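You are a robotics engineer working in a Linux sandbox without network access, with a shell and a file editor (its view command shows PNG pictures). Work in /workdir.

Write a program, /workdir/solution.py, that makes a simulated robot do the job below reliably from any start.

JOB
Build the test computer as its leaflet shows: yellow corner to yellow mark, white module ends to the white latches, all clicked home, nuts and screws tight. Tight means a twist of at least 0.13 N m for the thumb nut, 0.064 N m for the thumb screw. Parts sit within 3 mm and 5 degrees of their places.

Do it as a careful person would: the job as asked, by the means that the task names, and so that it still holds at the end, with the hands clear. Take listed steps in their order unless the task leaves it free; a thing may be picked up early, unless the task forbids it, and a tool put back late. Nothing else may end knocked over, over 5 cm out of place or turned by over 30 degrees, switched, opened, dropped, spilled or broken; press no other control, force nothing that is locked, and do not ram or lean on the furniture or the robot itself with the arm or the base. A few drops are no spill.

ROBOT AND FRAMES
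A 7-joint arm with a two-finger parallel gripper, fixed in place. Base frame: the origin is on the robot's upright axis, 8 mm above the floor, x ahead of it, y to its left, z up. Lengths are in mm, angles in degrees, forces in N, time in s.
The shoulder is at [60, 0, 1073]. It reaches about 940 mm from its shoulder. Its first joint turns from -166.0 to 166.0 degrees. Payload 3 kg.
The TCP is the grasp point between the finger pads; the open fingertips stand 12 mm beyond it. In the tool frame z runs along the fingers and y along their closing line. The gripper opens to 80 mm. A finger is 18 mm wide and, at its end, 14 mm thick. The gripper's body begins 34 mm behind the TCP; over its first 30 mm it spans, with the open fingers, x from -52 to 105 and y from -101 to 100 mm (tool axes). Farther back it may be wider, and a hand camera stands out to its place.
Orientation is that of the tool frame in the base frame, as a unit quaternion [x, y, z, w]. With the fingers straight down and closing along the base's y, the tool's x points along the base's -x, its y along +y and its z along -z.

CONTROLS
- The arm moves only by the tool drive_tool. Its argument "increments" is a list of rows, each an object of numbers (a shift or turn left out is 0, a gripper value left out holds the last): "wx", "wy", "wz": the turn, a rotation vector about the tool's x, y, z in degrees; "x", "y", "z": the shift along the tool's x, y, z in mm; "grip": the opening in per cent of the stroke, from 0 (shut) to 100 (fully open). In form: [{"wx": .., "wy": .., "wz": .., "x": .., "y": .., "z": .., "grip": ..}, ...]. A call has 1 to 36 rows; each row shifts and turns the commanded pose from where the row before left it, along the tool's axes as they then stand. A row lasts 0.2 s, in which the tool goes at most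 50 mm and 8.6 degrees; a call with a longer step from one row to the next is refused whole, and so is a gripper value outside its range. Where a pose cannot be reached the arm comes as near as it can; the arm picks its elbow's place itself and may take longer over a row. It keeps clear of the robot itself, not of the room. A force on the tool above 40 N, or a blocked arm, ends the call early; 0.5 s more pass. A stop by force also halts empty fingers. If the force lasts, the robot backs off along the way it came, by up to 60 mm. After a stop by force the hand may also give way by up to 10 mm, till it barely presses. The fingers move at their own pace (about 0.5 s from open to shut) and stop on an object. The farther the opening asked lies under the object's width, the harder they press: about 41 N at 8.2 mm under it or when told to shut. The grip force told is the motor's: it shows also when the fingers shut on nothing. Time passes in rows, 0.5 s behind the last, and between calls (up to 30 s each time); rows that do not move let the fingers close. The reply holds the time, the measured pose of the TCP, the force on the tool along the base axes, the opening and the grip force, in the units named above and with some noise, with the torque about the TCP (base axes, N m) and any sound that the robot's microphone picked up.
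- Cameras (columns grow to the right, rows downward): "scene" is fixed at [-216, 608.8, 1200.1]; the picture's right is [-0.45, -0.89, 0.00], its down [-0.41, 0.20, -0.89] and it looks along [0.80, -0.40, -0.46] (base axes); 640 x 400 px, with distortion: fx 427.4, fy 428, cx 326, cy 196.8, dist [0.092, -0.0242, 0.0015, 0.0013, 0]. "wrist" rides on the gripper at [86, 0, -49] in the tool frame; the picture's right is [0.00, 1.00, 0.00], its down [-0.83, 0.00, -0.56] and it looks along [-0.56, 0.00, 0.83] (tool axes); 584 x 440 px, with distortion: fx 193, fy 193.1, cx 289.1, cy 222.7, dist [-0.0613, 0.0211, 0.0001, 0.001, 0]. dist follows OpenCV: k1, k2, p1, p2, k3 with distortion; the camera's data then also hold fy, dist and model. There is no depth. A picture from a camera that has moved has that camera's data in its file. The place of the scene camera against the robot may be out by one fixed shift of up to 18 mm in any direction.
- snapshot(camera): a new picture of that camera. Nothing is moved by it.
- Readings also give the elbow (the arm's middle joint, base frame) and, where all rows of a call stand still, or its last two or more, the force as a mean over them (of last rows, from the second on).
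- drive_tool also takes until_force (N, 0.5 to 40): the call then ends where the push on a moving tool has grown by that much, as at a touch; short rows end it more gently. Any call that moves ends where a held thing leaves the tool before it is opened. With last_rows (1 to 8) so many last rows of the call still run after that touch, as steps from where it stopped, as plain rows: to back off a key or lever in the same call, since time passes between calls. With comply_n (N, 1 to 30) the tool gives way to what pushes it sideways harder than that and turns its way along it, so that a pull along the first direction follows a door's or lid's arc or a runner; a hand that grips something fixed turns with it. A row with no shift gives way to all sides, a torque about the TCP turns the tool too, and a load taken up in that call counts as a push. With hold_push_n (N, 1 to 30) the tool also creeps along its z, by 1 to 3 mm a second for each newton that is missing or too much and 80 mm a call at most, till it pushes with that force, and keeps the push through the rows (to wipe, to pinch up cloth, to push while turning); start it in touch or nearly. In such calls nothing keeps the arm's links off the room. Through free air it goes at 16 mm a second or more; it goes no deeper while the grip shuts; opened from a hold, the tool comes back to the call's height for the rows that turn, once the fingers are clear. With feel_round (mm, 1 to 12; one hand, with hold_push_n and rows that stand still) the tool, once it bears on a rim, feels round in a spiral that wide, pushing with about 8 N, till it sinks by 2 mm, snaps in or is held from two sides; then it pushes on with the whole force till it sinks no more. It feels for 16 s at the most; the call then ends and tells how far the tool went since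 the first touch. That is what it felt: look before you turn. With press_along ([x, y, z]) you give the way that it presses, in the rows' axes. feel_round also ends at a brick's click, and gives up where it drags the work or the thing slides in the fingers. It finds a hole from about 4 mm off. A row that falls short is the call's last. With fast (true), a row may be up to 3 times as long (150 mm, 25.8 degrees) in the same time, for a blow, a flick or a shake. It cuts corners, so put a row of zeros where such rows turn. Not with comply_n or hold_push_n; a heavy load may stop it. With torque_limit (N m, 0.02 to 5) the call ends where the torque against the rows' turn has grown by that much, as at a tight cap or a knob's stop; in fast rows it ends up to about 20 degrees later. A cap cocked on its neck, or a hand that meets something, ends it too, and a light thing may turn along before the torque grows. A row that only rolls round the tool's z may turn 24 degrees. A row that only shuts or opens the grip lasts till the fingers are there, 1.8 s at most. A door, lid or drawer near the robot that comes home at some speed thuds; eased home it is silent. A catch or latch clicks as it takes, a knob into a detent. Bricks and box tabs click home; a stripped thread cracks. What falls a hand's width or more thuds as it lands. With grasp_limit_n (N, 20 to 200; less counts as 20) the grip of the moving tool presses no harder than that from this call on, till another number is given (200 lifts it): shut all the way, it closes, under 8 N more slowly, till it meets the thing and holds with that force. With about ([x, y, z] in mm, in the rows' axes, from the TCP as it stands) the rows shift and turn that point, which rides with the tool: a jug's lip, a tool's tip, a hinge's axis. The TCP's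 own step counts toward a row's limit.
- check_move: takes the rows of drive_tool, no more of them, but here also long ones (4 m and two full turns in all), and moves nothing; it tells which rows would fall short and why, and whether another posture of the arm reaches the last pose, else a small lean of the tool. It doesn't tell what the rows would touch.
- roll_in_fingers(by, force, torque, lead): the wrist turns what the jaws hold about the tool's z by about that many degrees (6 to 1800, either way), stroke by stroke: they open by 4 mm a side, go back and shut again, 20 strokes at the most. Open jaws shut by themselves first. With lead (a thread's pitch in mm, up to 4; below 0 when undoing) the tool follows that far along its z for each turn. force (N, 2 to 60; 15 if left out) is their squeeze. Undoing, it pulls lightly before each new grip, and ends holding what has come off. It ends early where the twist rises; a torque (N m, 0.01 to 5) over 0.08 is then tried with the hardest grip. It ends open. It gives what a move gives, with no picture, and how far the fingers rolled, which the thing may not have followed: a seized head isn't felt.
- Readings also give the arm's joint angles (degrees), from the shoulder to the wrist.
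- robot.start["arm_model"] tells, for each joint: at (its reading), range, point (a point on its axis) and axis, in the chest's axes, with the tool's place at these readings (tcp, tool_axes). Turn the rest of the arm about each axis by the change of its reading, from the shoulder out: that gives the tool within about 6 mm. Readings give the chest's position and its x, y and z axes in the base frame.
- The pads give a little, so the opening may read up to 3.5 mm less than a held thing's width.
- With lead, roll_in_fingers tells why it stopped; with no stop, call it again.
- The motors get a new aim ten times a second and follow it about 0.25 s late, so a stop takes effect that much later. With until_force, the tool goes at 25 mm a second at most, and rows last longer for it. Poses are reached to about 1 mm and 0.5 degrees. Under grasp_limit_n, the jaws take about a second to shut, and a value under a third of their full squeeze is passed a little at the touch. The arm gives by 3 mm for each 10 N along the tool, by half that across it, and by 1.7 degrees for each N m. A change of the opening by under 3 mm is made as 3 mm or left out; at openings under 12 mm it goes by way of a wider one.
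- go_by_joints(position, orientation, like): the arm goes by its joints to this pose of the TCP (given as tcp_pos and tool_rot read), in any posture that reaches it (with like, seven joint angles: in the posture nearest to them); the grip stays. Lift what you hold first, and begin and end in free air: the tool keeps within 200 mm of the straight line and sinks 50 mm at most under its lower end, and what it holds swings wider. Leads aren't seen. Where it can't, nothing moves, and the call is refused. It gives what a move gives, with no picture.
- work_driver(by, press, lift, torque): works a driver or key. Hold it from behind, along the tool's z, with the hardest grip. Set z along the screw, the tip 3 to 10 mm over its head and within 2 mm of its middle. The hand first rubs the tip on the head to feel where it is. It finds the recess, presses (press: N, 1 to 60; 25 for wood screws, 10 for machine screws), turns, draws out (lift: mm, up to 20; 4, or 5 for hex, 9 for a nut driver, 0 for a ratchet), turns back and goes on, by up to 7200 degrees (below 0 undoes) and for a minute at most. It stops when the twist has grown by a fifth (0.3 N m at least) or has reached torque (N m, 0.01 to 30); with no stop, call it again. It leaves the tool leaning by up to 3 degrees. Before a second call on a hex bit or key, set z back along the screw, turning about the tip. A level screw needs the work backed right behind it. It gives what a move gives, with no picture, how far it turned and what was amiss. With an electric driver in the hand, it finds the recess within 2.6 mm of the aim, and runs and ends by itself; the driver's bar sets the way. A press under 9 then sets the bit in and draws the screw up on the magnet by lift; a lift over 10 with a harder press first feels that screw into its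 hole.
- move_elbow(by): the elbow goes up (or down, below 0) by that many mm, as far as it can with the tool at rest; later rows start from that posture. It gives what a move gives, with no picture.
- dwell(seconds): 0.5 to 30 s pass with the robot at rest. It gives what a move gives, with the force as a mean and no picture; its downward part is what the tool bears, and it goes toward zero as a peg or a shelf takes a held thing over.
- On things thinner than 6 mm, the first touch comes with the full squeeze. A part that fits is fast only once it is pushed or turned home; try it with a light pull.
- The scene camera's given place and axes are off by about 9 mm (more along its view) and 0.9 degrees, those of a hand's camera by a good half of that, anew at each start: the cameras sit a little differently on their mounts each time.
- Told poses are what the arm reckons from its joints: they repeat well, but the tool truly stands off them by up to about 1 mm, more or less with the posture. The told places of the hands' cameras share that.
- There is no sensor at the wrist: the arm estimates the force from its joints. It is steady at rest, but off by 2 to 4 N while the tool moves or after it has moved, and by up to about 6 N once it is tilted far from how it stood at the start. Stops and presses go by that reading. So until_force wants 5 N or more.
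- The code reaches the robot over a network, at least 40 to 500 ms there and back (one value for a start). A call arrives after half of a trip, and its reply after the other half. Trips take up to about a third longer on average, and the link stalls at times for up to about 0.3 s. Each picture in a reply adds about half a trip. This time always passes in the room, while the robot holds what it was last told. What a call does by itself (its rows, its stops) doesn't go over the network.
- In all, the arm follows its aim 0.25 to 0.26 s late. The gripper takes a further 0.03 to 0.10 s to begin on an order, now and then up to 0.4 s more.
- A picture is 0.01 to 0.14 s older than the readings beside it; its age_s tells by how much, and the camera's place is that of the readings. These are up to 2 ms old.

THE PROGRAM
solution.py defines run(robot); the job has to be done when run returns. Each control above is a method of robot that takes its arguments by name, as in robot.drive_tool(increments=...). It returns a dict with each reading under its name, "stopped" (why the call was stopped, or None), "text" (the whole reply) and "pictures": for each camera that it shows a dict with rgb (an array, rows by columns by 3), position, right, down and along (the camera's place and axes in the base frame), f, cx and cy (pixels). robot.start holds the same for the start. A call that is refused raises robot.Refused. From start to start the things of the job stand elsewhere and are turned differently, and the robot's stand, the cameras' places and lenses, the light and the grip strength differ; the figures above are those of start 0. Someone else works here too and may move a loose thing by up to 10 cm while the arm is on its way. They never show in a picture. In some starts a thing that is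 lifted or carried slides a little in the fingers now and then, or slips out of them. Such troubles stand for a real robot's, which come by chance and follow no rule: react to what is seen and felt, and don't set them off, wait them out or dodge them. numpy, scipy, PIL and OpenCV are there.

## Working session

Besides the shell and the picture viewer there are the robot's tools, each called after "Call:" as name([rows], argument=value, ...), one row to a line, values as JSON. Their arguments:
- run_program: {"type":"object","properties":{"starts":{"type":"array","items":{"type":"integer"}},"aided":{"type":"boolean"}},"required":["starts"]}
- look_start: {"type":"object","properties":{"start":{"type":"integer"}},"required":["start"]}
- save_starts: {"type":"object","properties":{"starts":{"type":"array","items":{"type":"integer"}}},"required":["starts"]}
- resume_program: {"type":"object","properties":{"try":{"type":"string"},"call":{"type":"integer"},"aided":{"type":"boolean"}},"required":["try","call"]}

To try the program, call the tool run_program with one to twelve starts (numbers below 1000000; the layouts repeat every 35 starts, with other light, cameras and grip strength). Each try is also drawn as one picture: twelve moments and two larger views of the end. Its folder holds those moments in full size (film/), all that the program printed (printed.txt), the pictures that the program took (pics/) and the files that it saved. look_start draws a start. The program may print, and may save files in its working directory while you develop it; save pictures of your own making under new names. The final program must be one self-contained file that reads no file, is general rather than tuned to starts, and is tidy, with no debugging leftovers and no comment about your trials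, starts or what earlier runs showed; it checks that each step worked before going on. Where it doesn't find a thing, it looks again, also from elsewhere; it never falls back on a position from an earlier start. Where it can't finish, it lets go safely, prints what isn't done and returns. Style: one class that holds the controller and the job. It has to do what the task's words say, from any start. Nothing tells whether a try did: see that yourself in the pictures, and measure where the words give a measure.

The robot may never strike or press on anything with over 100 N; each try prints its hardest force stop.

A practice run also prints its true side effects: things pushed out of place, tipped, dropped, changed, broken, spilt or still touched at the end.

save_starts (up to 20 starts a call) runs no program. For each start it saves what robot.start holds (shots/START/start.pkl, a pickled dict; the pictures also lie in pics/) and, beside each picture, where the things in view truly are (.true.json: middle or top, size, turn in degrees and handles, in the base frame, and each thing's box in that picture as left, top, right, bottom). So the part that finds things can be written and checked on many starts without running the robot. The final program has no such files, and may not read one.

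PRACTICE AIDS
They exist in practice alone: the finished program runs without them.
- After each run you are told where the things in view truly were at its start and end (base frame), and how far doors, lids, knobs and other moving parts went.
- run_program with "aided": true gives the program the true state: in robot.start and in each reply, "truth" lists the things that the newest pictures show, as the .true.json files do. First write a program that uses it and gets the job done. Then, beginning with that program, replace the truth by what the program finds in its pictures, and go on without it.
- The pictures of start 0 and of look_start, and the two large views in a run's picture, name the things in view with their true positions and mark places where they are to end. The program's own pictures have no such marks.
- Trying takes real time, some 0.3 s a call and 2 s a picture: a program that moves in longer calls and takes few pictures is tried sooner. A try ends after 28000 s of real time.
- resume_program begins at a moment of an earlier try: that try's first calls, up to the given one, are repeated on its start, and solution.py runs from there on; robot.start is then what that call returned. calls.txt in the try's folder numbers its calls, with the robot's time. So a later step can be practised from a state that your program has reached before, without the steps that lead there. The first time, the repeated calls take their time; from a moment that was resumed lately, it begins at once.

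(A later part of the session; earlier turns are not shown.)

```bash
cd /workdir; cat src/a_geom.py src/b_vision.py
```

```text
"""Builds the test computer: processor, heat sink, nuts, fan, modules, cards, screws, boot stick.

Lengths are in mm, angles in degrees unless a name says otherwise. A pose is a 4 x 4 matrix.
"""
import itertools
from types import SimpleNamespace as Record

import cv2
import numpy as np
from scipy import ndimage
from scipy.spatial.transform import Rotation

cv2.setNumThreads(1)


# ---------------------------------------------------------------- poses

X, Y, Z = np.eye(3)


def pose(rotation=None, position=(0, 0, 0)):
    out = np.eye(4)
    if rotation is not None:
        out[:3, :3] = rotation
    out[:3, 3] = position
    return out


def shift(x=0.0, y=0.0, z=0.0):
    return pose(None, (x, y, z))


def turn(axis, degrees):
    return pose(cv2.Rodrigues(np.radians(float(degrees)) * np.asarray(axis, float))[0])


def inverse(frame):
    return pose(frame[:3, :3].T, -frame[:3, :3].T @ frame[:3, 3])


def carry(frame, points):
    return np.asarray(points, float) @ frame[:3, :3].T + frame[:3, 3]


def nudge(step):
    """The pose for a shift (first three values) and a rotation vector in radians (last three)."""
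    return pose(cv2.Rodrigues(np.array(step[3:], float))[0], step[:3])


def step_of(frame):
    return np.r_[frame[:3, 3], Rotation.from_matrix(frame[:3, :3]).as_rotvec()]


def adjoint(frame):
    """Converts small motions from the axes of a pose to those that it is given in."""
    out = np.zeros((6, 6))
    out[:3, :3] = out[3:, 3:] = frame[:3, :3]
    out[:3, 3:] = np.cross(frame[:3, 3], frame[:3, :3].T).T
    return out


def apart(first, second):
    """Distance and angle between two poses."""
    cosine = (np.sum(first[:3, :3] * second[:3, :3]) - 1) / 2
    return norm(first[:3, 3] - second[:3, 3]), np.degrees(np.arccos(np.clip(cosine, -1, 1)))


def between(first, second, share):
    spin = step_of(inverse(first) @ second)[3:]
    return pose(first[:3, :3] @ cv2.Rodrigues(spin * share)[0],
                first[:3, 3] + share * (second[:3, 3] - first[:3, 3]))


def norm(vectors):
    return np.sqrt(np.einsum("...k,...k", vectors, vectors))


def unit(vectors):
    return vectors / np.maximum(norm(vectors), 1e-9)[..., None]


def heading(vector):
    return np.degrees(np.arctan2(vector[1], vector[0]))


def axes_from(z, x):
    """The rotation with this z axis whose x axis is nearest to x."""
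    z = unit(np.asarray(z, float))
    y = unit(np.cross(z, x))
    return np.column_stack([np.cross(y, z), y, z])


# ---------------------------------------------------------------- cameras

def make_view(picture):
    """A picture with its camera's data; its image holds the colours and their local contrast."""
    axes = np.column_stack([picture[name] for name in ("right", "down", "along")])
    told = pose(Rotation.from_matrix(axes).as_matrix(), picture["position"])
    smooth = cv2.GaussianBlur(np.asarray(picture["rgb"], np.float32), (0, 0), 0.6)
    grey = np.log(smooth.mean(2) + 12)
    detail = np.abs(cv2.GaussianBlur(grey, (0, 0), 0.6) - cv2.GaussianBlur(grey, (0, 0), 2.0))
    image = (np.dstack([smooth, 100 * cv2.GaussianBlur(detail, (0, 0), 1.2)]) * 200).astype(np.uint16)
    return Record(image=image, size=np.array(image.shape[1::-1]), told=told, eye=told, cover=None,
                  gains=np.float32(0.55 / 200 / np.median(smooth)),
                  focal=np.array([picture["f"], picture.get("fy", picture["f"])]),
                  centre=np.array([picture["cx"], picture["cy"]]),
                  lens=[float(value) for value in picture.get("dist", np.zeros(5))])


def distort(lens, x, y):
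    r2 = np.minimum(x * x + y * y, 4.0)
    gain = 1 + r2 * (lens[0] + r2 * (lens[1] + r2 * lens[4])) + 2 * lens[2] * y + 2 * lens[3] * x
    return x * gain + lens[3] * r2, y * gain + lens[2] * r2


def to_pixels(view, local):
    """Pixels of points that are given in the camera's frame."""
    x, y, depth = local[..., 0], local[..., 1], local[..., 2]
    scale = 1 / np.maximum(depth, 0.1 * (np.abs(x) + np.abs(y)) + 1e-3)
    pixels = np.empty(local.shape[:-1] + (2,), local.dtype)
    for axis, flat in enumerate(distort(view.lens, x * scale, y * scale)):
        pixels[..., axis] = flat * float(view.focal[axis]) + float(view.centre[axis])
    return pixels


def project(view, points):
    return to_pixels(view, carry(inverse(view.eye), points))


def rays(view, pixels):
    wanted = (np.asarray(pixels, float) - view.centre) / view.focal
    flat = wanted.copy()
    for _ in range(12):
        flat += 0.8 * (wanted - np.stack(distort(view.lens, flat[..., 0], flat[..., 1]), axis=-1))
    return unit(np.concatenate([flat, np.ones_like(flat[..., :1])], axis=-1)) @ view.eye[:3, :3].T


def on_level(view, pixels, height):
    way, eye = rays(view, pixels), view.eye[:3, 3]
    return eye + way * ((height - eye[2]) / np.minimum(way[..., 2:], -1e-3))


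def sample(image, pixels, manner=cv2.INTER_LINEAR):
    """Looks an image up at an array of pixels; zero outside the image."""
    flat = np.asarray(pixels, np.float32).reshape(1, -1, 2)
    values = [cv2.remap(image, flat[:, k:k + 30000], None, manner)[0] for k in range(0, flat.shape[1], 30000)]
    return np.concatenate(values or [image[0, :0]]).reshape(np.shape(pixels)[:-1] + image.shape[2:])


def all_pixels(view, stride):
    return np.stack(np.meshgrid(*(np.arange(0, size, stride) for size in view.size)), axis=-1)


def free_range(view, pixels):
    """How far the camera sees past the hand at these pixels; zero outside the picture."""
    cover = np.full(view.size[::-1] // 2, 1e6, np.float32) if view.cover is None else view.cover
    return sample(cover, pixels / 2, cv2.INTER_NEAREST)
from a_geom import *  # DEV
# ---------------------------------------------------------------- colours

# Hue range in degrees and saturation range of each paint, after white balance.
HUES = {"teal": (152, 190, 0.30, 1.2), "green": (80, 154, 0.15, 1.2), "yellow": (33, 62, 0.42, 1.2),
        "red": (-9, 13, 0.48, 1.2), "orange": (14, 32, 0.56, 1.2), "copper": (9, 29, 0.40, 0.85),
        "blue": (208, 240, 0.35, 1.2), "pink": (-28, 4, 0.17, 0.52)}
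PAINTS = list(HUES) + ["nickel", "white", "black", "metal", "any"]
BEYOND = len(PAINTS)


def ramp(values, edge, width):
    """From 0 to 1 as the values pass an edge; from 1 to 0 if the width is negative."""
    return np.minimum(np.maximum(values * (1 / width) + (0.5 - edge / width), 0), 1)


def colours(view, pixels):
    """Hue, saturation, lightness and local contrast at these pixels; the bench's lightness is about 0.55."""
    return tones(sample(view.image, pixels), view.gains)


def tones(values, gains):
    out = np.empty((4,) + values.shape[:-1], np.float32)
    if values.size:
        balanced = (values[..., :3] * gains + 0.02).astype(np.float32).reshape(1, -1, 3)
        out[:3] = cv2.cvtColor(balanced, cv2.COLOR_RGB2HSV)[0].T.reshape(out[:3].shape)
        out[3] = values[..., 3] / 20000
    return out


def likeness(colour, paint):
    """From 0 to 1, how much colours look like a paint."""
    hue, strength, light, _ = colour
    if paint in HUES:
        low, high, weakest, strongest = HUES[paint]
        off = np.abs(hue - (low + high) / 2 % 360)
        return (ramp(np.minimum(off, 360 - off), (high - low) / 2, -8) * ramp(strength, weakest, 0.14)
                * ramp(strength, strongest, -0.14) * ramp(light * strength, 0.03, 0.03))
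    if paint == "nickel":
        return ramp(strength, 0.26, -0.16) * ramp(light, 0.17, 0.14)
    if paint == "white":
        return ramp(strength, 0.3, -0.2) * ramp(light, 0.33, 0.25)
    if paint == "black":
        return ramp(light, 0.42, -0.2) * ramp(light * strength, 0.1, -0.08)
    if paint == "metal":
        return 0.4 + 0.6 * ramp(strength, 0.3, -0.25)
    return np.full_like(hue, 0.8)


def showing(colour, paint):
    """Like likeness, but the smooth grey of the bench does not pass for metal or for any paint."""
    like = likeness(colour, paint)
    if paint == "nickel":
        like *= ramp(colour[3], 0.018, 0.024)
    if paint in ("metal", "any"):
        like *= np.maximum(ramp(colour[3], 0.035, 0.04), np.maximum(ramp(colour[2], 0.8, 0.15), ramp(colour[1], 0.22, 0.1)))
    return like


def evidence(colour, paint):
    """From -1 to 1, whether colours are those of a part with that paint; about 0 where it is dark."""
    like = showing(colour, paint)
    if paint in HUES:
        like = np.maximum(like, 0.42 * ramp(colour[2], 0.24, -0.12))
    return (2 * like - 1) * (paint != "any")


# ---------------------------------------------------------------- shapes

def block(x, y, z, paint, edges=True):
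    """A box from its ranges along the axes; a single number is a width about zero."""
    low, high = np.array([(-s / 2, s / 2) if np.isscalar(s) else sorted(s) for s in (x, y, z)], float).T
    return Record(low=low, high=high, paint=PAINTS.index(paint), round=False, edges=edges)


def rod(x, y, diameter, z, paint, edges=True):
    """A cylinder along z."""
    solid = block(about(x, diameter), about(y, diameter), z, paint, edges)
    solid.round = True
    return solid


def about(middle, width):
    return middle - width / 2, middle + width / 2


def make_shape(solids, spacing=2.5):
    """Gathers solids into arrays, with sample points along their edges."""
    shape = Record(solids=solids, spacing=spacing, **{name: np.array([getattr(solid, name) for solid in solids])
                                                      for name in ("low", "high", "paint", "round")})
    rows = []
    for index, solid in enumerate(solids):
        size = solid.high - solid.low
        counts = np.clip(size / spacing, 1, 24).astype(int)
        shares = [(np.arange(count) + 0.5) / count for count in counts]
        if solid.edges and solid.round:
            for angle in np.linspace(0, 2 * np.pi, max(8, 3 * counts[0]), endpoint=False):
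                cos, sin = np.cos(angle), np.sin(angle)
                rows += [(index, 0.5 + cos / 2, 0.5 + sin / 2, end, -sin, cos, 0, 0) for end in (0, 1)]
            rows += [(index, 0.5, 0.5, share, 0, 0, 1, side)
                     for share in shares[2] for side in (-1, 1) if size[2] > 1.5]
        elif solid.edges:
            for axis, first, second in itertools.product(np.flatnonzero(size > 1.5), (0, 1), (0, 1)):
                rows += [(index, *np.roll([share, first, second], axis), *np.eye(3)[axis], 0)
                         for share in shares[axis]]
    rows = np.array(rows).reshape(-1, 8)
    shape.owner, shape.share, shape.tangent, shape.flank = (
        rows[:, 0].astype(int), rows[:, 1:4], rows[:, 4:7], rows[:, 7])
    shape.middle = (shape.low.min(0) + shape.high.max(0)) / 2
    shape.size = shape.high.max(0) - shape.low.min(0)
    return shape


def cast(shape, eye, ways, grow=0.0):
    """Rays from one point in the shape's frame: distance, solid and face axis of their first hits."""
    middle, half = (shape.low + shape.high) / 2 - eye, (shape.high - shape.low) / 2 + grow
    solid, ray = np.nonzero((middle @ ways.T) ** 2 > (norm(middle) ** 2 - norm(half) ** 2)[:, None])
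    way, middle, half = ways.T[:, ray] + 1e-9, middle.T[:, solid], half.T[:, solid]
    centre, span = middle / way, half / np.abs(way)
    curved = np.flatnonzero(shape.round[solid])
    if len(curved):
        (dx, dy), (x, y) = way[:2, curved], middle[:2, curved]
        flat = dx * dx + dy * dy
        inside = half[0, curved] ** 2 * flat - (x * dy - y * dx) ** 2
        centre[:2, curved] = (x * dx + y * dy) / flat
        span[:2, curved] = np.copysign(np.sqrt(np.abs(inside)), inside) / flat
    enter, leave = centre - span, centre + span
    distance = np.maximum(np.maximum(enter[0], enter[1]), enter[2])
    hits = np.flatnonzero((distance < np.minimum(np.minimum(leave[0], leave[1]), leave[2])) & (distance > 0))
    hits = hits[np.argsort(-distance[hits], kind="stable")]
    first, which, face = np.full(len(ways), 1e6), np.full(len(ways), -1), np.full(len(ways), -1)
    first[ray[hits]], which[ray[hits]], face[ray[hits]] = distance[hits], solid[hits], enter[:, hits].argmax(0)
    return first, which, face


def screen(shape, frame):
    """A shape at a pose, as something that may hide other things."""
    return Record(shape=shape, back=inverse(frame), ball=(*carry(frame, shape.middle), norm(shape.size) / 2))


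def in_sight(view, points, screens, grow=1.0, slack=3.0):
    """Which points lie in the picture with neither the hand nor one of the screens before them."""
    pixels, eye = project(view, points), view.eye[:3, 3]
    lengths = norm(points - eye)
    inside = (pixels > 4) & (pixels < view.size - 5)
    seen = inside[:, 0] & inside[:, 1] & (free_range(view, pixels) > lengths - 3)
    if screens and seen.any():
        ways = (points - eye) / lengths[:, None]
        balls = np.array([each.ball for each in screens])
        middles = balls[:, :3] - eye
        near = (middles @ ways.T) ** 2 > (norm(middles) ** 2 - (balls[:, 3] + grow) ** 2)[:, None]
        for k in np.flatnonzero(near.any(1)):
            index = np.flatnonzero(seen & near[k])
            shape, back = screens[k].shape, screens[k].back
            ends = carry(back, np.vstack([eye, points[index] - slack * ways[index]])).T - shape.middle[:, None]
            if np.all(np.maximum(ends.min(1), -ends.max(1)) < shape.size / 2 + grow):
                first = cast(shape, carry(back, eye), ways[index] @ back[:3, :3].T, grow)[0]
                seen[index] = first > lengths[index] - slack
    return seen


def cover_of(view, shape, frame):
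    """For every second pixel, how far away a shape lies there."""
    ways = rays(view, all_pixels(view, 2)) @ frame[:3, :3]
    eye = carry(inverse(frame), view.eye[:3, 3])
    ranges = [cast(shape, eye, part, 0.5)[0] for part in np.array_split(ways.reshape(-1, 3), 10)]
    return np.concatenate(ranges).reshape(ways.shape[:2]).astype(np.float32)


# ---------------------------------------------------------------- fitting shapes to pictures

def edge_points(shape, eye):
    low, size = shape.low[shape.owner], (shape.high - shape.low)[shape.owner]
    points = low + size * shape.share
    toward = eye[:2] - points[:, :2]
    swing = np.arccos(np.minimum(size[:, 0] / 2 / np.maximum(norm(toward), 1e-6), 1))
    angle = np.arctan2(toward[:, 1], toward[:, 0]) + shape.flank * swing
    points[:, :2] += (np.abs(shape.flank) * size[:, 0] / 2)[:, None] * np.c_[np.cos(angle), np.sin(angle)]
    return points


def visible_edges(view, shape, frame, screens=()):
    """The edge points of a shape that the view should show, with the paints on their two sides."""
    eye = carry(inverse(frame), view.eye[:3, 3])
    points = edge_points(shape, eye)
    index = np.flatnonzero(cast(shape, eye, unit(points - eye), -0.02)[0] > norm(points - eye) - 0.3)
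    index = index[in_sight(view, carry(frame, points[index]), screens)]
    points, tangent = points[index], shape.tangent[index]
    way = unit(points - eye)
    across = unit(np.cross(tangent, way))
    sides = [cast(shape, eye, unit(way + side * across * 0.9 / view.focal[0])) for side in (-1, 1)]
    paints = np.array([np.where(side[1] < 0, BEYOND, shape.paint[side[1]]) for side in sides])
    crease = paints[0] == paints[1]
    keep = (~crease | (sides[0][2] != sides[1][2])) & (norm(np.cross(tangent, way)) > 0.2)
    pixels = project(view, carry(frame, points))
    along = unit(project(view, carry(frame, points + 0.1 * tangent)) - pixels)
    normal = np.c_[-along[:, 1], along[:, 0]]
    normal *= np.sign(np.sum(normal * (project(view, carry(frame, points + 0.1 * across)) - pixels), 1))[:, None]
    return Record(index=index[keep], points=points[keep], pixels=pixels[keep], normal=normal[keep],
                  paints=paints[:, keep], crease=crease[keep])


def match_edges(view, edges, reach):
    """Seeks each edge along its normal; adds how far off it lies, in pixels, and how well it shows."""
    steps = np.arange(-np.ceil(reach) - 2, np.ceil(reach) + 2.1, 0.5)
    lines = edges.pixels[:, None] + edges.normal[:, None] * steps[:, None]
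    sideways = (edges.normal[:, ::-1] * (0.7, -0.7))[:, None]
    values = sum(sample(view.image, lines + side * sideways) * np.float32(0.5) for side in (-1, 1))
    colour = tones(values, view.gains)
    change = (values[:, 4:-2, :3] - values[:, 2:-4, :3]) * view.gains
    slope = np.sqrt(np.abs(1.5 * norm(change) ** 2 - 3.5 * (change @ np.full(3, 1 / 3)) ** 2))
    slope *= 0.7 / (0.2 + colour[2].mean(1, keepdims=True))
    warm = np.any(edges.paints == PAINTS.index("nickel"), axis=0) & ~edges.crease
    warmth = np.log(values[warm, :, :3] + 800) @ (1, -0.5, -0.5)
    slope[warm] = np.hypot(0.7 * slope[warm], 2.0 * (warmth[:, 4:-2] - warmth[:, 2:-4]))
    fits = np.ones((2,) + slope.shape)
    for paint in np.unique(edges.paints[edges.paints < BEYOND]):
        for side, near in ((0, np.s_[:-6]), (1, np.s_[6:])):
            rows = edges.paints[side] == paint
            fits[side, rows] = 0.12 + 0.88 * likeness(colour[:, rows, near], PAINTS[paint])
            if paint < len(HUES):
                rows = (edges.paints[side] == BEYOND) & (edges.paints[1 - side] == paint)
                fits[side, rows] = 1 - 0.6 * likeness(colour[:, rows, near], PAINTS[paint])
    peak = (slope[:, 1:-1] >= slope[:, :-2]) & (slope[:, 1:-1] > slope[:, 2:])
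    clear = np.maximum(slope - 0.006, 0)
    quality = (clear / (clear + 0.025) * fits[0] * fits[1])[:, 1:-1] * peak
    best = np.argmax(quality * np.exp(-0.5 * (steps[4:-4] / reach) ** 2), axis=1)
    row = np.arange(len(best))
    before, top, after = (slope[row, best + k] for k in range(3))
    edges.offset = steps[4:-4][best] + 0.25 * np.clip((after - before) / (2 * top - before - after + 1e-9), -1, 1)
    edges.quality = quality[row, best]
    return edges


def edge_rows(view, frame, edges):
    """How the edge offsets change with a small motion of the shape in its own frame."""
    seen = inverse(view.eye) @ frame
    base = to_pixels(view, carry(seen, edges.points))
    slide = np.column_stack([np.sum((to_pixels(view, carry(seen, edges.points + 0.01 * axis)) - base)
                                    * edges.normal, 1) / 0.01 for axis in np.eye(3)])
    return np.hstack([slide, np.cross(edges.points, slide)])


def edge_weights(edges, misses, reach):
    scale = max(0.45, 0.35 * reach)
    return edges.quality * np.where(edges.crease, 0.4, 1.0) / (1 + (misses / scale) ** 2) ** 2


def spread(shift_mm, turn_degrees):
    """Standard deviations of a pose along and about three axes."""
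    return np.r_[np.ones(3) * shift_mm, np.radians(np.ones(3) * turn_degrees)]


def solve_edges(found, rows, reach, doubt, gone):
    """The step that brings matched edges together, heedless of outliers, and the share that then fit."""
    edges = Record(**{name: np.concatenate([getattr(each, name) for each in found])
                      for name in ("offset", "quality", "crease")})
    step = np.zeros(len(doubt))
    if len(rows) < 8:
        return step, 0.0
    for width in (3, 1.5, 1, 1):
        weights = edge_weights(edges, edges.offset - rows @ step, reach * width)
        step = np.linalg.solve((rows.T * weights) @ rows + np.diag(doubt ** -2.0),
                               (rows.T * weights) @ edges.offset - gone / doubt ** 2)
    close = edges.quality * np.exp(-0.5 * ((edges.offset - rows @ step) / 0.7) ** 2)
    return step, np.average(close, weights=np.where(edges.crease, 0.2, 1.0))


def fit_shape(views, shape, frame, doubt, anchor=None, reaches=(8, 5, 3, 2, 2), screens=(), expected=None):
    """Moves a shape till its edges lie on those of the views.

    doubt tells how far it may move from the expected pose, along and about the anchor's axes.
    Returns the pose and a score from 0 to 1.
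    """
    expected = frame if expected is None else expected
    anchor = pose(None, carry(expected, shape.middle)) if anchor is None else anchor
    local = inverse(expected) @ anchor
    score = 0.0
    for reach in reaches:
        found = [match_edges(view, visible_edges(view, shape, frame, screens), reach) for view in views]
        rows = np.vstack([edge_rows(view, frame, each) for view, each in zip(views, found)]) @ adjoint(local)
        step, score = solve_edges(found, rows, reach, doubt, step_of(inverse(anchor) @ frame @ local))
        frame = frame @ local @ nudge(step) @ inverse(local)
    return frame, score


def skin(shape, spacing):
    """Points on the outer faces of a shape, with their normals, paints and areas."""
    rows = []
    for solid in shape.solids:
        size, middle = solid.high - solid.low, (solid.high + solid.low) / 2
        counts = np.maximum(np.round(size / spacing), 1).astype(int)
        lines = [solid.low[k] + size[k] * (np.arange(counts[k]) + 0.5) / counts[k] for k in range(3)]
        for axis, side in itertools.product((2,) if solid.round else range(3), (-1, 1)):
            level = [middle[axis] + side * size[axis] / 2]
            area = np.prod(np.delete(size / counts, axis))
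            rows += [(*point, *(side * np.eye(3)[axis]), solid.paint, area)
                     for point in itertools.product(*lines[:axis], level, *lines[axis + 1:])
                     if not solid.round or norm(point[:2] - middle[:2]) < size[0] / 2]
        around = max(6, 3 * counts[0]) if solid.round else 0
        for angle in np.linspace(0, 2 * np.pi, around, endpoint=False):
            out = np.array([np.cos(angle), np.sin(angle)])
            rows += [(*(middle[:2] + out * size[0] / 2), z, *out, 0, solid.paint,
                      np.pi * size[0] * size[2] / around / counts[2]) for z in lines[2]]
    rows = np.array(rows)
    rows = rows[distance_to(shape, rows[:, :3] + 0.03 * rows[:, 3:6]) > 0.01]
    return Record(points=rows[:, :3], normals=rows[:, 3:6], paint=rows[:, 6].astype(int), area=rows[:, 7])


def distance_to(shape, points):
    """Signed distances of points, given in the shape's frame, from its surface."""
    half = (shape.high - shape.low) / 2
    off = np.abs(points[:, None] - (shape.high + shape.low) / 2)
    over = off - half
    over[:, shape.round, 0] = norm(off[:, shape.round, :2]) - half[shape.round, 0]
    over[:, shape.round, 1] = -1e3
    return (norm(np.maximum(over, 0)) + np.minimum(over.max(2), 0)).min(1)


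def outline(shape):
    """Points along all edges of a shape."""
    if not hasattr(shape, "outline"):
        points = []
        for solid in shape.solids:
            size, middle = solid.high - solid.low, (solid.high + solid.low) / 2
            lines = [np.linspace(solid.low[k], solid.high[k], int(size[k] / shape.spacing) + 2) for k in range(3)]
            if solid.round:
                points += [(*(middle[:2] + size[0] / 2 * np.array([np.cos(angle), np.sin(angle)])), z)
                           for angle in np.arange(12) * np.pi / 6 for z in (*lines[2][:-1:3], solid.high[2])]
            else:
                ends = list(zip(solid.low, solid.high))
                for axis in range(3):
                    points += itertools.product(*ends[:axis], lines[axis], *ends[axis + 1:])
        shape.outline = np.unique(np.round(points, 1), axis=0)
    return shape.outline


def gap(first, first_frame, second, second_frame, limit):
    """The distance between two shapes, or the limit if that is less."""
    reach = (norm(first.size) + norm(second.size)) / 2
    if norm(carry(first_frame, first.middle) - carry(second_frame, second.middle)) < reach + limit:
        relative = inverse(first_frame) @ second_frame
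        for shape, other, frame in ((first, second, relative), (second, first, inverse(relative))):
            points = carry(frame, outline(other))
            near = np.all(np.abs(points - shape.middle) < shape.size / 2 + limit, axis=1)
            if near.any():
                limit = min(limit, distance_to(shape, points[near]).min())
    return limit


def blobs(mask, least):
    """The middles of a mask's connected regions, the largest first."""
    _, _, stats, middles = cv2.connectedComponentsWithStats(mask.astype(np.uint8))
    areas = stats[:, cv2.CC_STAT_AREA]
    return [middles[k] for k in 1 + np.argsort(-areas[1:]) if areas[k] >= least]


def fit_mount(views, shape, frame, error, reaches):
    """Fits the camera's error on its mount together with the pose of a level shape seen from all round."""
    doubt = np.r_[spread(30, (0.03, 0.03, 5)), spread(8, 1)]
    score = 0.0
    for reach in reaches:
        found, rows = [], []
        for view in views:
            view.eye = view.told @ error
            found.append(match_edges(view, visible_edges(view, shape, frame), reach))
            own = edge_rows(view, frame, found[-1])
            rows.append(np.hstack([own, -own @ adjoint(inverse(frame) @ view.eye)]))
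        level = pose(turn(Z, heading(frame[:, 0]))[:3, :3], frame[:3, 3])
        step, score = solve_edges(found, np.vstack(rows), reach, doubt,
                                  np.r_[step_of(inverse(level) @ frame), step_of(error)])
        frame, error = frame @ nudge(step[:6]), error @ nudge(step[6:])
    for view in views:
        view.eye = view.told @ error
    return frame, error, score


DIRECTIONS = unit(np.array([way for way in itertools.product(range(-2, 3), repeat=3) if np.abs(way).max() == 2]))


def patches(shape):
    """A coarse skin, with the directions from which each of its points can be seen."""
    if not hasattr(shape, "patches"):
        sides = np.sort(shape.size)
        shape.patches = faces = skin(shape, np.sqrt(sides[2] * (sides[1] + sides[0]) / 130))
        large = faces.area > 0.08 * np.median(faces.area)
        for name, values in list(vars(faces).items()):
            setattr(faces, name, values[large])
        eyes = shape.middle + DIRECTIONS * 8 * sides[2]
        faces.open = np.array([(faces.normals @ way < 0.05) | (
            cast(shape, eye, unit(faces.points - eye))[0] > norm(faces.points - eye) - 0.2)
            for way, eye in zip(DIRECTIONS, eyes)])
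    return shape.patches


def exposed(view, shape, frames, screens=()):
    """For each of many poses, the pixels of a shape's patches and the areas with which the view shows them."""
    faces, seen = patches(shape), inverse(view.eye) @ frames
    ways = -unit(np.einsum("kji,kj->ki", seen[:, :3, :3], seen[:, :3, 3]) + shape.middle)
    shown = np.maximum(ways @ faces.normals.T, 0) * faces.area * faces.open[np.argmax(ways @ DIRECTIONS.T, 1)]
    local = np.float32(seen[:, :3, :3] @ faces.points.T + seen[:, :3, 3:]).transpose(0, 2, 1)
    pixels = to_pixels(view, local)
    if screens:
        return pixels, shown * in_sight(view, carry(view.eye, local.reshape(-1, 3)), screens).reshape(shown.shape)
    return pixels, shown * (free_range(view, pixels) > 1.1 * local[..., 2])


def agreement(views, shape, frames, screens=()):
    """For each of many poses, how well the views show the shape's paints there: in all, and from -1 to 1."""
    paints = patches(shape).paint
    total, count = np.zeros(len(frames)), np.zeros(len(frames))
    for view in views:
        pixels, shown = exposed(view, shape, frames, screens)
        for paint in np.unique(paints):
            rows, columns = np.nonzero((paints == paint) & (shown > 0))
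            votes = evidence(colours(view, pixels[rows, columns]), PAINTS[paint]) * shown[rows, columns]
            total += np.bincount(rows, votes, len(frames))
        count += shown.sum(1)
    return total, total / np.maximum(count, 1e-6)


def search_shape(views, shape, frames, doubt, rounds=9, keep=4):
    """Improves the best of many guessed poses by random steps; returns them with their agreement."""
    chance = np.random.default_rng(0)
    frames = np.array(frames)
    totals = np.concatenate([agreement(views, shape, frames[k:k + 200])[0] for k in range(0, len(frames), 200)])
    leaders = []
    for frame in frames[np.argsort(-totals)[:150]]:
        if len(leaders) < keep and all(apart(frame, other)[1] > 35 or apart(frame, other)[0] > 40
                                       for other in leaders):
            leaders.append(frame)
    found = []
    for frame in leaders:
        for scale in np.geomspace(1, 0.12, rounds):
            steps = chance.normal(size=(48, 6)) * doubt * scale
            steps[0] = 0
            middle = pose(None, carry(frame, shape.middle))
            tried = middle @ np.array([nudge(step) for step in steps]) @ inverse(middle) @ frame
            best = np.argsort(-agreement(views, shape, tried)[0])[:5]
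            frame = middle @ nudge(np.average(steps[best], 0, (6, 4, 3, 2, 1))) @ inverse(middle) @ frame
        total, share = agreement(views, shape, frame[None])
        found.append(Record(frame=frame, total=total[0], share=share[0]))
    return sorted(found, key=lambda each: -each.total)
```

```bash
cd /workdir; cat src/c_models.py src/d_grips.py
```

```text
from b_vision import *  # DEV
# ---------------------------------------------------------------- the kit

# The board's frame: origin in the middle of its top face, y toward the screw rail, z up.
BENCH = -21.6
SOCKET = (55.0, -5.0, 4.0)
STUDS = [(55.0, -57.0), (55.0, 47.0)]
STUD_TOP = 30.0
MODULE_SLOTS = [(x, -5.0, 3.0) for x in (-7.0, 117.0, -29.0, 139.0)]
CARD_SLOTS = {"sound card": (-138.0, 45.0, 3.0), "network card": (-98.0, 45.0, 3.0),
              "graphics card": (-58.0, 45.0, 3.0)}
SCREW_HOLES = [(x, 135.0) for x in (-138.0, -98.0, -58.0)]
RACK_SLOTS = {"sound card": (-45.0, 0.0, 6.0), "network card": (0.0, 0.0, 6.0), "graphics card": (45.0, 0.0, 6.0)}
RAIL_TOP = 70.5
PORT = (55.0, -100.0, 3.0)


def corners(middle, inner, leg, z):
    """Four black angles round a rectangle with the half widths inner."""
    solids = []
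    for signs in itertools.product((-1, 1), repeat=2):
        near, far, end = (np.array(middle[:2]) + np.multiply(signs, np.add(inner, k)) for k in (0, 2.4, -leg))
        solids += [block((near[0], far[0]), (end[1], far[1]), z, "black"),
                   block((end[0], far[0]), (near[1], far[1]), z, "black")]
    return solids


def board_shape():
    solids = [block(330, (-132, 150), (BENCH, -10.6), "black"), block(305, 244, (-1.6, 0), "teal"),
              block(about(SOCKET[0], 44), about(SOCKET[1], 44), (0, 0.7), "white"),
              block(about(SOCKET[0], 30), about(SOCKET[1], 30), (3.1, 3.5), "yellow"),
              block(about(PORT[0], 15.6), about(PORT[1], 7.8), (0, 14.4), "metal"),
              block((88, 140), (-116, -106), (0, 11.8), "white"), rod(-62, -62, 20, (0, 3.4), "metal"),
              block((-128, -88), (-92, -52), (0, 9), "metal"), block((5, 102), (79, 86), (0, 8), "any", False),
              block((-160, -36), (126, 144), (58.5, RAIL_TOP), "black")]
    solids += corners(SOCKET, (19.3, 19.3), 7, (0.7, 5.6))
    solids += [block(about(x, 8), (126, 144), (-10.6, 58.5), "black") for x in (-156, -40)]
    solids += [rod(x, y, 4.2, (RAIL_TOP, RAIL_TOP + 0.05), "any") for x, y in SCREW_HOLES]
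    solids += [block(x, (98, 122), (0, top), "metal") for x, top in (
        ((0, 16), 27.7), ((22, 40), 29.6), ((48, 78), 12.8), ((86, 102), 27.7), ((110, 140), 15.8))]
    for name, (x, y, _) in CARD_SLOTS.items():
        solids.append(block(about(x, 8.3), about(y, 94.6), (0, 10.1), "red" if name == "graphics card" else "white"))
    for x, y, _ in MODULE_SLOTS:
        solids += [block(about(x, 8.3), about(y, 143.6), (0, 10.1), "black"),
                   block(about(x, 6.6), (-81.9, -76.8), (0, 13), "white")]
    for x, y in STUDS:
        solids += [rod(x, y, 9, (0, 11.3), "metal"), rod(x, y, 4.8, (11.3, STUD_TOP - 1), "metal")]
    return make_shape(solids, 4)


def card_shape(paint, end, top, *extras):
    """Origin in the middle of the gold edge, y toward the bracket, z up."""
    return make_shape([block(1.6, (end, 77.6), (7, top), paint), block(1.7, 84, (0, 7), "yellow"),
                       block(18, (77.6, 79), (9, 69), "metal"), block(18, (79, 99.5), (67.6, 69), "metal"),
                       rod(0, 90, 5, (69, 69.05), "any"), block((-8, -0.8), (61, 77.6), (23, 41), "metal"), *extras])


def sink_shape():
    solids = [block(78, 56, (5.5, 36), "metal"), block(21.5, 124, (4, 6.4), "metal"),
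              block(36, 36, (0, 5.5), "metal", False)]
    solids += [rod(0, y, 6, (6.4, 6.45), "black") for y in (-52, 52)]
    return make_shape(solids + corners((0, 0), (30.4, 25.4), 7, (36, 41)))


SHAPES = {
    "board": board_shape(),
    "processor": make_shape([block(37.5, 37.5, (0, 1.4), "green"), block(32.2, 32.2, (1.4, 4.3), "white")] + [
        block((-18.8, -18.8 + side), (-18.8, -8.8 - side), (1.3, 4.4), "yellow", False) for side in (2, 5, 8)], 2),
    "heat sink": sink_shape(),
    "thumb nut": make_shape([rod(0, 0, 11.8, (0, 16.2), "metal"), rod(0, 0, 17.7, (16.2, 30), "yellow")], 1.5),
    "cooler fan": make_shape([block(60, 50, (0, 15.3), "black"), rod(0, 0, 44, (15.3, 15.6), "copper")]),
    "memory module": make_shape([block(6, (-52.5, 66.3), (7, 38), "blue"), block(6, (-66.3, -52.5), (7, 15), "blue"),
                                 block(6.3, (-66.4, -52.5), (15, 38), "white"), block(1.4, 133, (0, 7), "any", False)]),
    "sound card": card_shape("yellow", -57, 59),
    "network card": card_shape("green", -47, 52),
    "graphics card": card_shape("red", -68, 62.3, block((-12.7, -0.8), (-60, 52.5), (13.5, 56), "red")),
    "thumb screw": make_shape([rod(0, 0, 3.2, (0, 7.3), "nickel"), rod(0, 0, 6.4, (7.3, 13.2), "nickel"),
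                               rod(0, 0, 13.8, (13.2, 25), "nickel")], 1.2),
    "boot stick": make_shape([block(17.5, 8.6, (12, 44.6), "orange"), block(12, 4.5, (0, 12), "metal")], 2),
    "processor stand": make_shape([block(44, 44, (0, 3.3), "pink"), block(22, 22, (3.3, 13), "pink")]),
    "stick stand": make_shape([block(40, 30, (0, 14.5), "pink")]),
    "module tray": make_shape([block(104.5, 144.5, (0, 13), "pink")], 4),
    "card rack": make_shape([block(134.5, 96, (0, 12.8), "pink"), block((32, 40), 80, (12.8, 19), "pink")] + [
        block(about(x, 2.7), 85.6, (12.8, 12.85), "any") for x, _, _ in RACK_SLOTS.values()], 4),
    "screw stand": make_shape([block(107.5, 29.8, (0, 10.8), "pink")] + [
        rod(x, 0, 3.8, (10.8, 10.85), "any") for x in (-38, 0, 38)]),
    "label feeder": make_shape([block(119, (-49.5, 59), (0, 73.2), "black"), block(90, (-83.3, -8), (74.8, 75.4), "white")], 6),
    "leaflet": make_shape([block(420, (0, 1.4), (0, 297), "white"), block(410, (1.4, 90), (5, 290), "any", False)], 10),
    "backdrop": make_shape([block(1800, (0, 100), (0, 300), "any", False)], 25),
    "flanks": make_shape([block((side * 490, side * 1100), (0, 100), (0, 300), "any", False) for side in (-1, 1)], 25),
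    "other work": make_shape([block(x, (-195, 400), (0, 55), "any", False) for x in ((525, 1100), (-570, -1100))], 25),
    "joint": make_shape([rod(0, 0, 150, 130, "any", False)], 60),
}
BACKDROP = shift(0, 250, BENCH) @ turn(X, -26.8)
CRUISE = 115.0


# ---------------------------------------------------------------- the robot's build

def hand_shape(opening, cache={}):
    """Fingers, body, camera and wrist as boxes in the tool frame."""
    half = round(opening) / 2
    if half not in cache:
        solids = [block(width, (side * (half + inner), side * (half + outer)), z, "any", False)
                  for side in (-1, 1) for width, inner, outer, z in (
                      (18, 0, 15, (4, 12)), (19, 0, 18, (-6, 4)), (20, 3, 22, (-15, -6)), (21, 3, 26.5, (-34, -15)))]
        solids += [block(x, y, z, "any", False) for x, y, z in (
            (40, 202, (-52, -34)), (52, 204, (-75, -52)), (64, 208, (-126, -75)), ((-53, -20), 36, (-86, -42)),
            ((20, 80), 12, (-92, -56)), ((70, 106), 28, (-72, -34)), ((-85, -10), (-85, -10), (-150, -103)))]
        cache[half] = make_shape(solids + [rod(0, 0, 96, (-262, -100), "any", False)], 60)
    return cache[half]


UPPER_ARM, FOREARM, ELBOW_OFFSET, WRIST_OFFSET, HAND_LENGTH = 316.0, 384.0, 82.5, 88.0, 207.0


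def postures(tool, shoulder, limits):
    """The arm's postures for a tool pose, over a range of angles of its last joint."""
    last = np.radians(np.tile(np.arange(limits[6, 0] + 2, limits[6, 1], 3.0), 2))[:, None]
    branch = np.repeat([[1], [-1]], len(last) // 2, axis=0)
    x, y, z = tool[:3, :3].T
    outward, axis6 = np.sin(last) * y - np.cos(last) * x, np.sin(last) * x + np.cos(last) * y
    wrist = tool[:3, 3] - shoulder - HAND_LENGTH * z - WRIST_OFFSET * outward
    a, b = 2 * (UPPER_ARM * FOREARM - ELBOW_OFFSET ** 2), 2 * ELBOW_OFFSET * (UPPER_ARM + FOREARM)
    stretch = (norm(wrist) ** 2 - UPPER_ARM ** 2 - FOREARM ** 2 - 2 * ELBOW_OFFSET ** 2) / np.hypot(a, b)
    bend = (np.arctan2(b, a) + np.arccos(np.clip(stretch, -1, 1)))[:, None]
    along = UPPER_ARM * np.cos(bend) + ELBOW_OFFSET * np.sin(bend) + FOREARM
    across = ELBOW_OFFSET * (np.cos(bend) - 1) - UPPER_ARM * np.sin(bend)
    flat = wrist - axis6 * np.sum(wrist * axis6, 1, keepdims=True)
    cosine = along / norm(flat)[:, None]
    axis5 = cosine * unit(flat) + branch * np.sqrt(np.maximum(1 - cosine ** 2, 0)) * np.cross(axis6, unit(flat))
    inward = (wrist - along * axis5) / across
    axis4, axis3 = np.cross(axis5, inward), np.cos(bend) * axis5 - np.sin(bend) * inward

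    def angle(first, second, axis):
        return np.arctan2(np.sum(np.cross(first, second) * axis, 1), np.sum(first * second, 1))

    axis2 = unit(np.cross(Z, axis3))
    axis2 *= np.where(np.sum(axis2 * axis4, 1) < 0, -1, 1)[:, None]
    joints = np.degrees(np.column_stack([
        np.arctan2(-axis2[:, 0], axis2[:, 1]), angle(Z, axis3, axis2), angle(axis2, axis4, axis3), bend,
        angle(axis4, axis6, axis5), (angle(axis5, z, axis6) + 1.5) % (2 * np.pi) - 1.5, last]))
    slack = np.minimum(joints - limits[:, 0], limits[:, 1] - joints).min(1)
    real = (np.abs(stretch) < 1) & (np.abs(cosine[:, 0]) < 1) & (slack > 0)
    swivel = np.degrees(angle(unit(np.cross(Z, wrist)), axis4, unit(wrist)))
    elbow = UPPER_ARM * axis3 + ELBOW_OFFSET * np.cross(axis4, axis3)
    return Record(joints=joints[real], slack=slack[real], swivel=swivel[real],
                  wrist=wrist[real] + shoulder, elbow=elbow[real] + shoulder)


DOWNWARD = pose(np.diag([-1.0, 1.0, -1.0]))


def from_polar(shoulder, values):
    """The tool pose for bearing, radius, height, sideward and inward lean, and roll."""
    bearing, radius, height, sideward, inward, roll = values
    return (shift(*shoulder[:2]) @ turn(Z, bearing) @ nudge([radius, 0, height, *np.radians([sideward, inward, 0])])
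            @ DOWNWARD @ turn(Z, roll))


def to_polar(shoulder, tool, joints):
    """The reverse of from_polar, with the roll counted as the wrist's joints count it."""
    place = tool[:3, 3] - shoulder
    z = turn(Z, -heading(place))[:3, :3] @ tool[:3, 2]
    lean = unit(np.cross(z, Z)) * np.degrees(np.arccos(np.clip(-z[2], -1, 1)))
    roll = joints[6] + joints[4] * np.cos(np.radians(joints[5]))
    values = np.array([heading(place), norm(place[:2]), tool[2, 3], lean[0], lean[1], roll])
    values[5] += heading((inverse(from_polar(shoulder, values)) @ tool)[:, 0])
    return values


def subdivide(poses, stride, swing=7.8):
    """Evenly spaced poses from the first of the given ones through the others."""
    steps = []
    for start, end in zip(poses, poses[1:]):
        count = max(1, int(np.ceil(max(np.divide(apart(start, end), (stride, swing))))))
        steps += [between(start, end, (k + 1) / count) for k in range(count)]
    return steps
# ---------------------------------------------------------------- grips

TIP, FINGER_WIDTH, HOVER = 12.0, 18.0, 38.0


def pinches(use, point, closing, along, width, beyond, leans=(0,), spare=14.0, cost=0.0):
    """Grips on a point of a thing, from both sides, whose fingertips end a little beyond that point.

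    Each lean turns the tool about the closing line. use tells what the grip is good for.
    """
    grips = []
    for lean, roll in itertools.product(leans, (0, 180)):
        slope, side = np.tan(np.radians(abs(lean))), np.copysign(1, lean)
        chord = min(beyond * (slope + 1 / (slope + 1e-9)), FINGER_WIDTH * np.hypot(1, slope))
        tool = (pose(axes_from(along, np.cross(closing, along)), point)
                @ shift(side * (beyond * slope - chord / 2), 0, beyond) @ turn(Y, lean)
                @ shift(side * FINGER_WIDTH / 2, 0, -TIP) @ turn(Z, roll))
        grips.append(Record(use=use, tool=tool, width=width, opening=min(width + spare, 80.0), cost=cost))
    return grips


FIT, RIGHT, MOVE = range(3)
AROUND = [turn(Z, yaw)[:3, 0] for yaw in range(0, 180, 30)]
LEANS = (0, -15, 15, -30, 30, -45, 45)


def card_grips(kind):
    """A standing card is taken by its faces; a lying one by its bracket, or by its edges to move it."""
    top = SHAPES[kind].high[0, 2]
    middle, width, upper = (-5.95, 13.5, 56.0) if kind == "graphics card" else (0.0, 1.6, top)
    grips = [grip for depth, spare, cost in ((8, 12, 0), (6, 7, 25))
             for grip in pinches(FIT, (middle, 0, upper - depth), X, -Z, width, depth, spare=spare, cost=cost)]
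    for grip in grips:
        grip.cost += 40 * (grip.tool[1, 0] > 0)
    for side in (-1, 1):
        grips += pinches(RIGHT, (side * 6, 78.3, 54), Y, -side * X, 1.4, 4.2, -side * np.array([45, 38, 30, 22]), 10)
    return grips


def knob_grips(head, middle, length):
    """Grips on a thumb nut or screw: from above, aslant so that it can be set upright, and any that move it."""
    grips = [grip for closing in AROUND for grip in pinches(FIT, (0, 0, middle), closing, -Z, head, length - middle - 1.5)]
    grips += pinches(FIT, (0, 0, middle), Y, X, head, head / 2 - 1.2, (49, 44, 20))
    grips += pinches(MOVE, (0, 0, middle), Y, X, head, head / 2 - 1.2, LEANS)
    return grips + pinches(MOVE, (0, 0, length / 2), Z, X, length, head / 2 - 1.2, LEANS, cost=20)


GRIPS = {
    "processor": [grip for closing in (X, Y) for grip in pinches(FIT, (0, 0, 1.5), closing, -Z, 37.5, 2.2, spare=9)],
    "heat sink": pinches(FIT, (0, 0, 27), Y, -Z, 56, 8, spare=10) + pinches(MOVE, (0, 0, 26), Y, -Z, 56, 10, LEANS) + [
        grip for y in (-44, 44) for grip in pinches(MOVE, (0, y, 5.2), X, -Z, 21.5, 4.2, LEANS, cost=60)],
    "cooler fan": pinches(FIT, (0, 0, 9), Y, -Z, 50, 5) + pinches(FIT, (0, 0, 9), X, -Z, 60, 5),
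    "memory module": pinches(FIT, (0, 0, 34), X, -Z, 6, 3.8, spare=6),
    "boot stick": pinches(FIT, (0, 0, 36), Y, -Z, 8.6, 8, spare=8) + pinches(FIT, (0, 0, 36), X, -Z, 17.5, 8, cost=20),
    "thumb nut": knob_grips(17.7, 23, 30),
    "thumb screw": knob_grips(13.5, 19.2, 25),
    **{kind: card_grips(kind) for kind in CARD_SLOTS},
}
GRIPS = {kind: [grip for grip in grips if gap(SHAPES[kind], np.eye(4), hand_shape(grip.opening), grip.tool, 1.0) > 0.3]
         for kind, grips in GRIPS.items()}

# How a part goes in: the heights over its seat to come in at and at which it meets it, the push, a slot's half length.
ENTRIES = {kind: Record(**dict(zip(("high", "mouth", "push", "half"), values))) for kind, values in {
    "processor": (25, 2.5, 5, 0), "heat sink": (36, 18, 6, 0), "cooler fan": (25, 5, 26, 0),
    "memory module": (45, 7, 26, 66.5), "boot stick": (35, 11.5, 26, 0), "thumb nut": (40, 16, 5, 0),
    "thumb screw": (35, 7.3, 5, 0), **{kind: (75, 7, 26, 42) for kind in CARD_SLOTS}}.items()}
```

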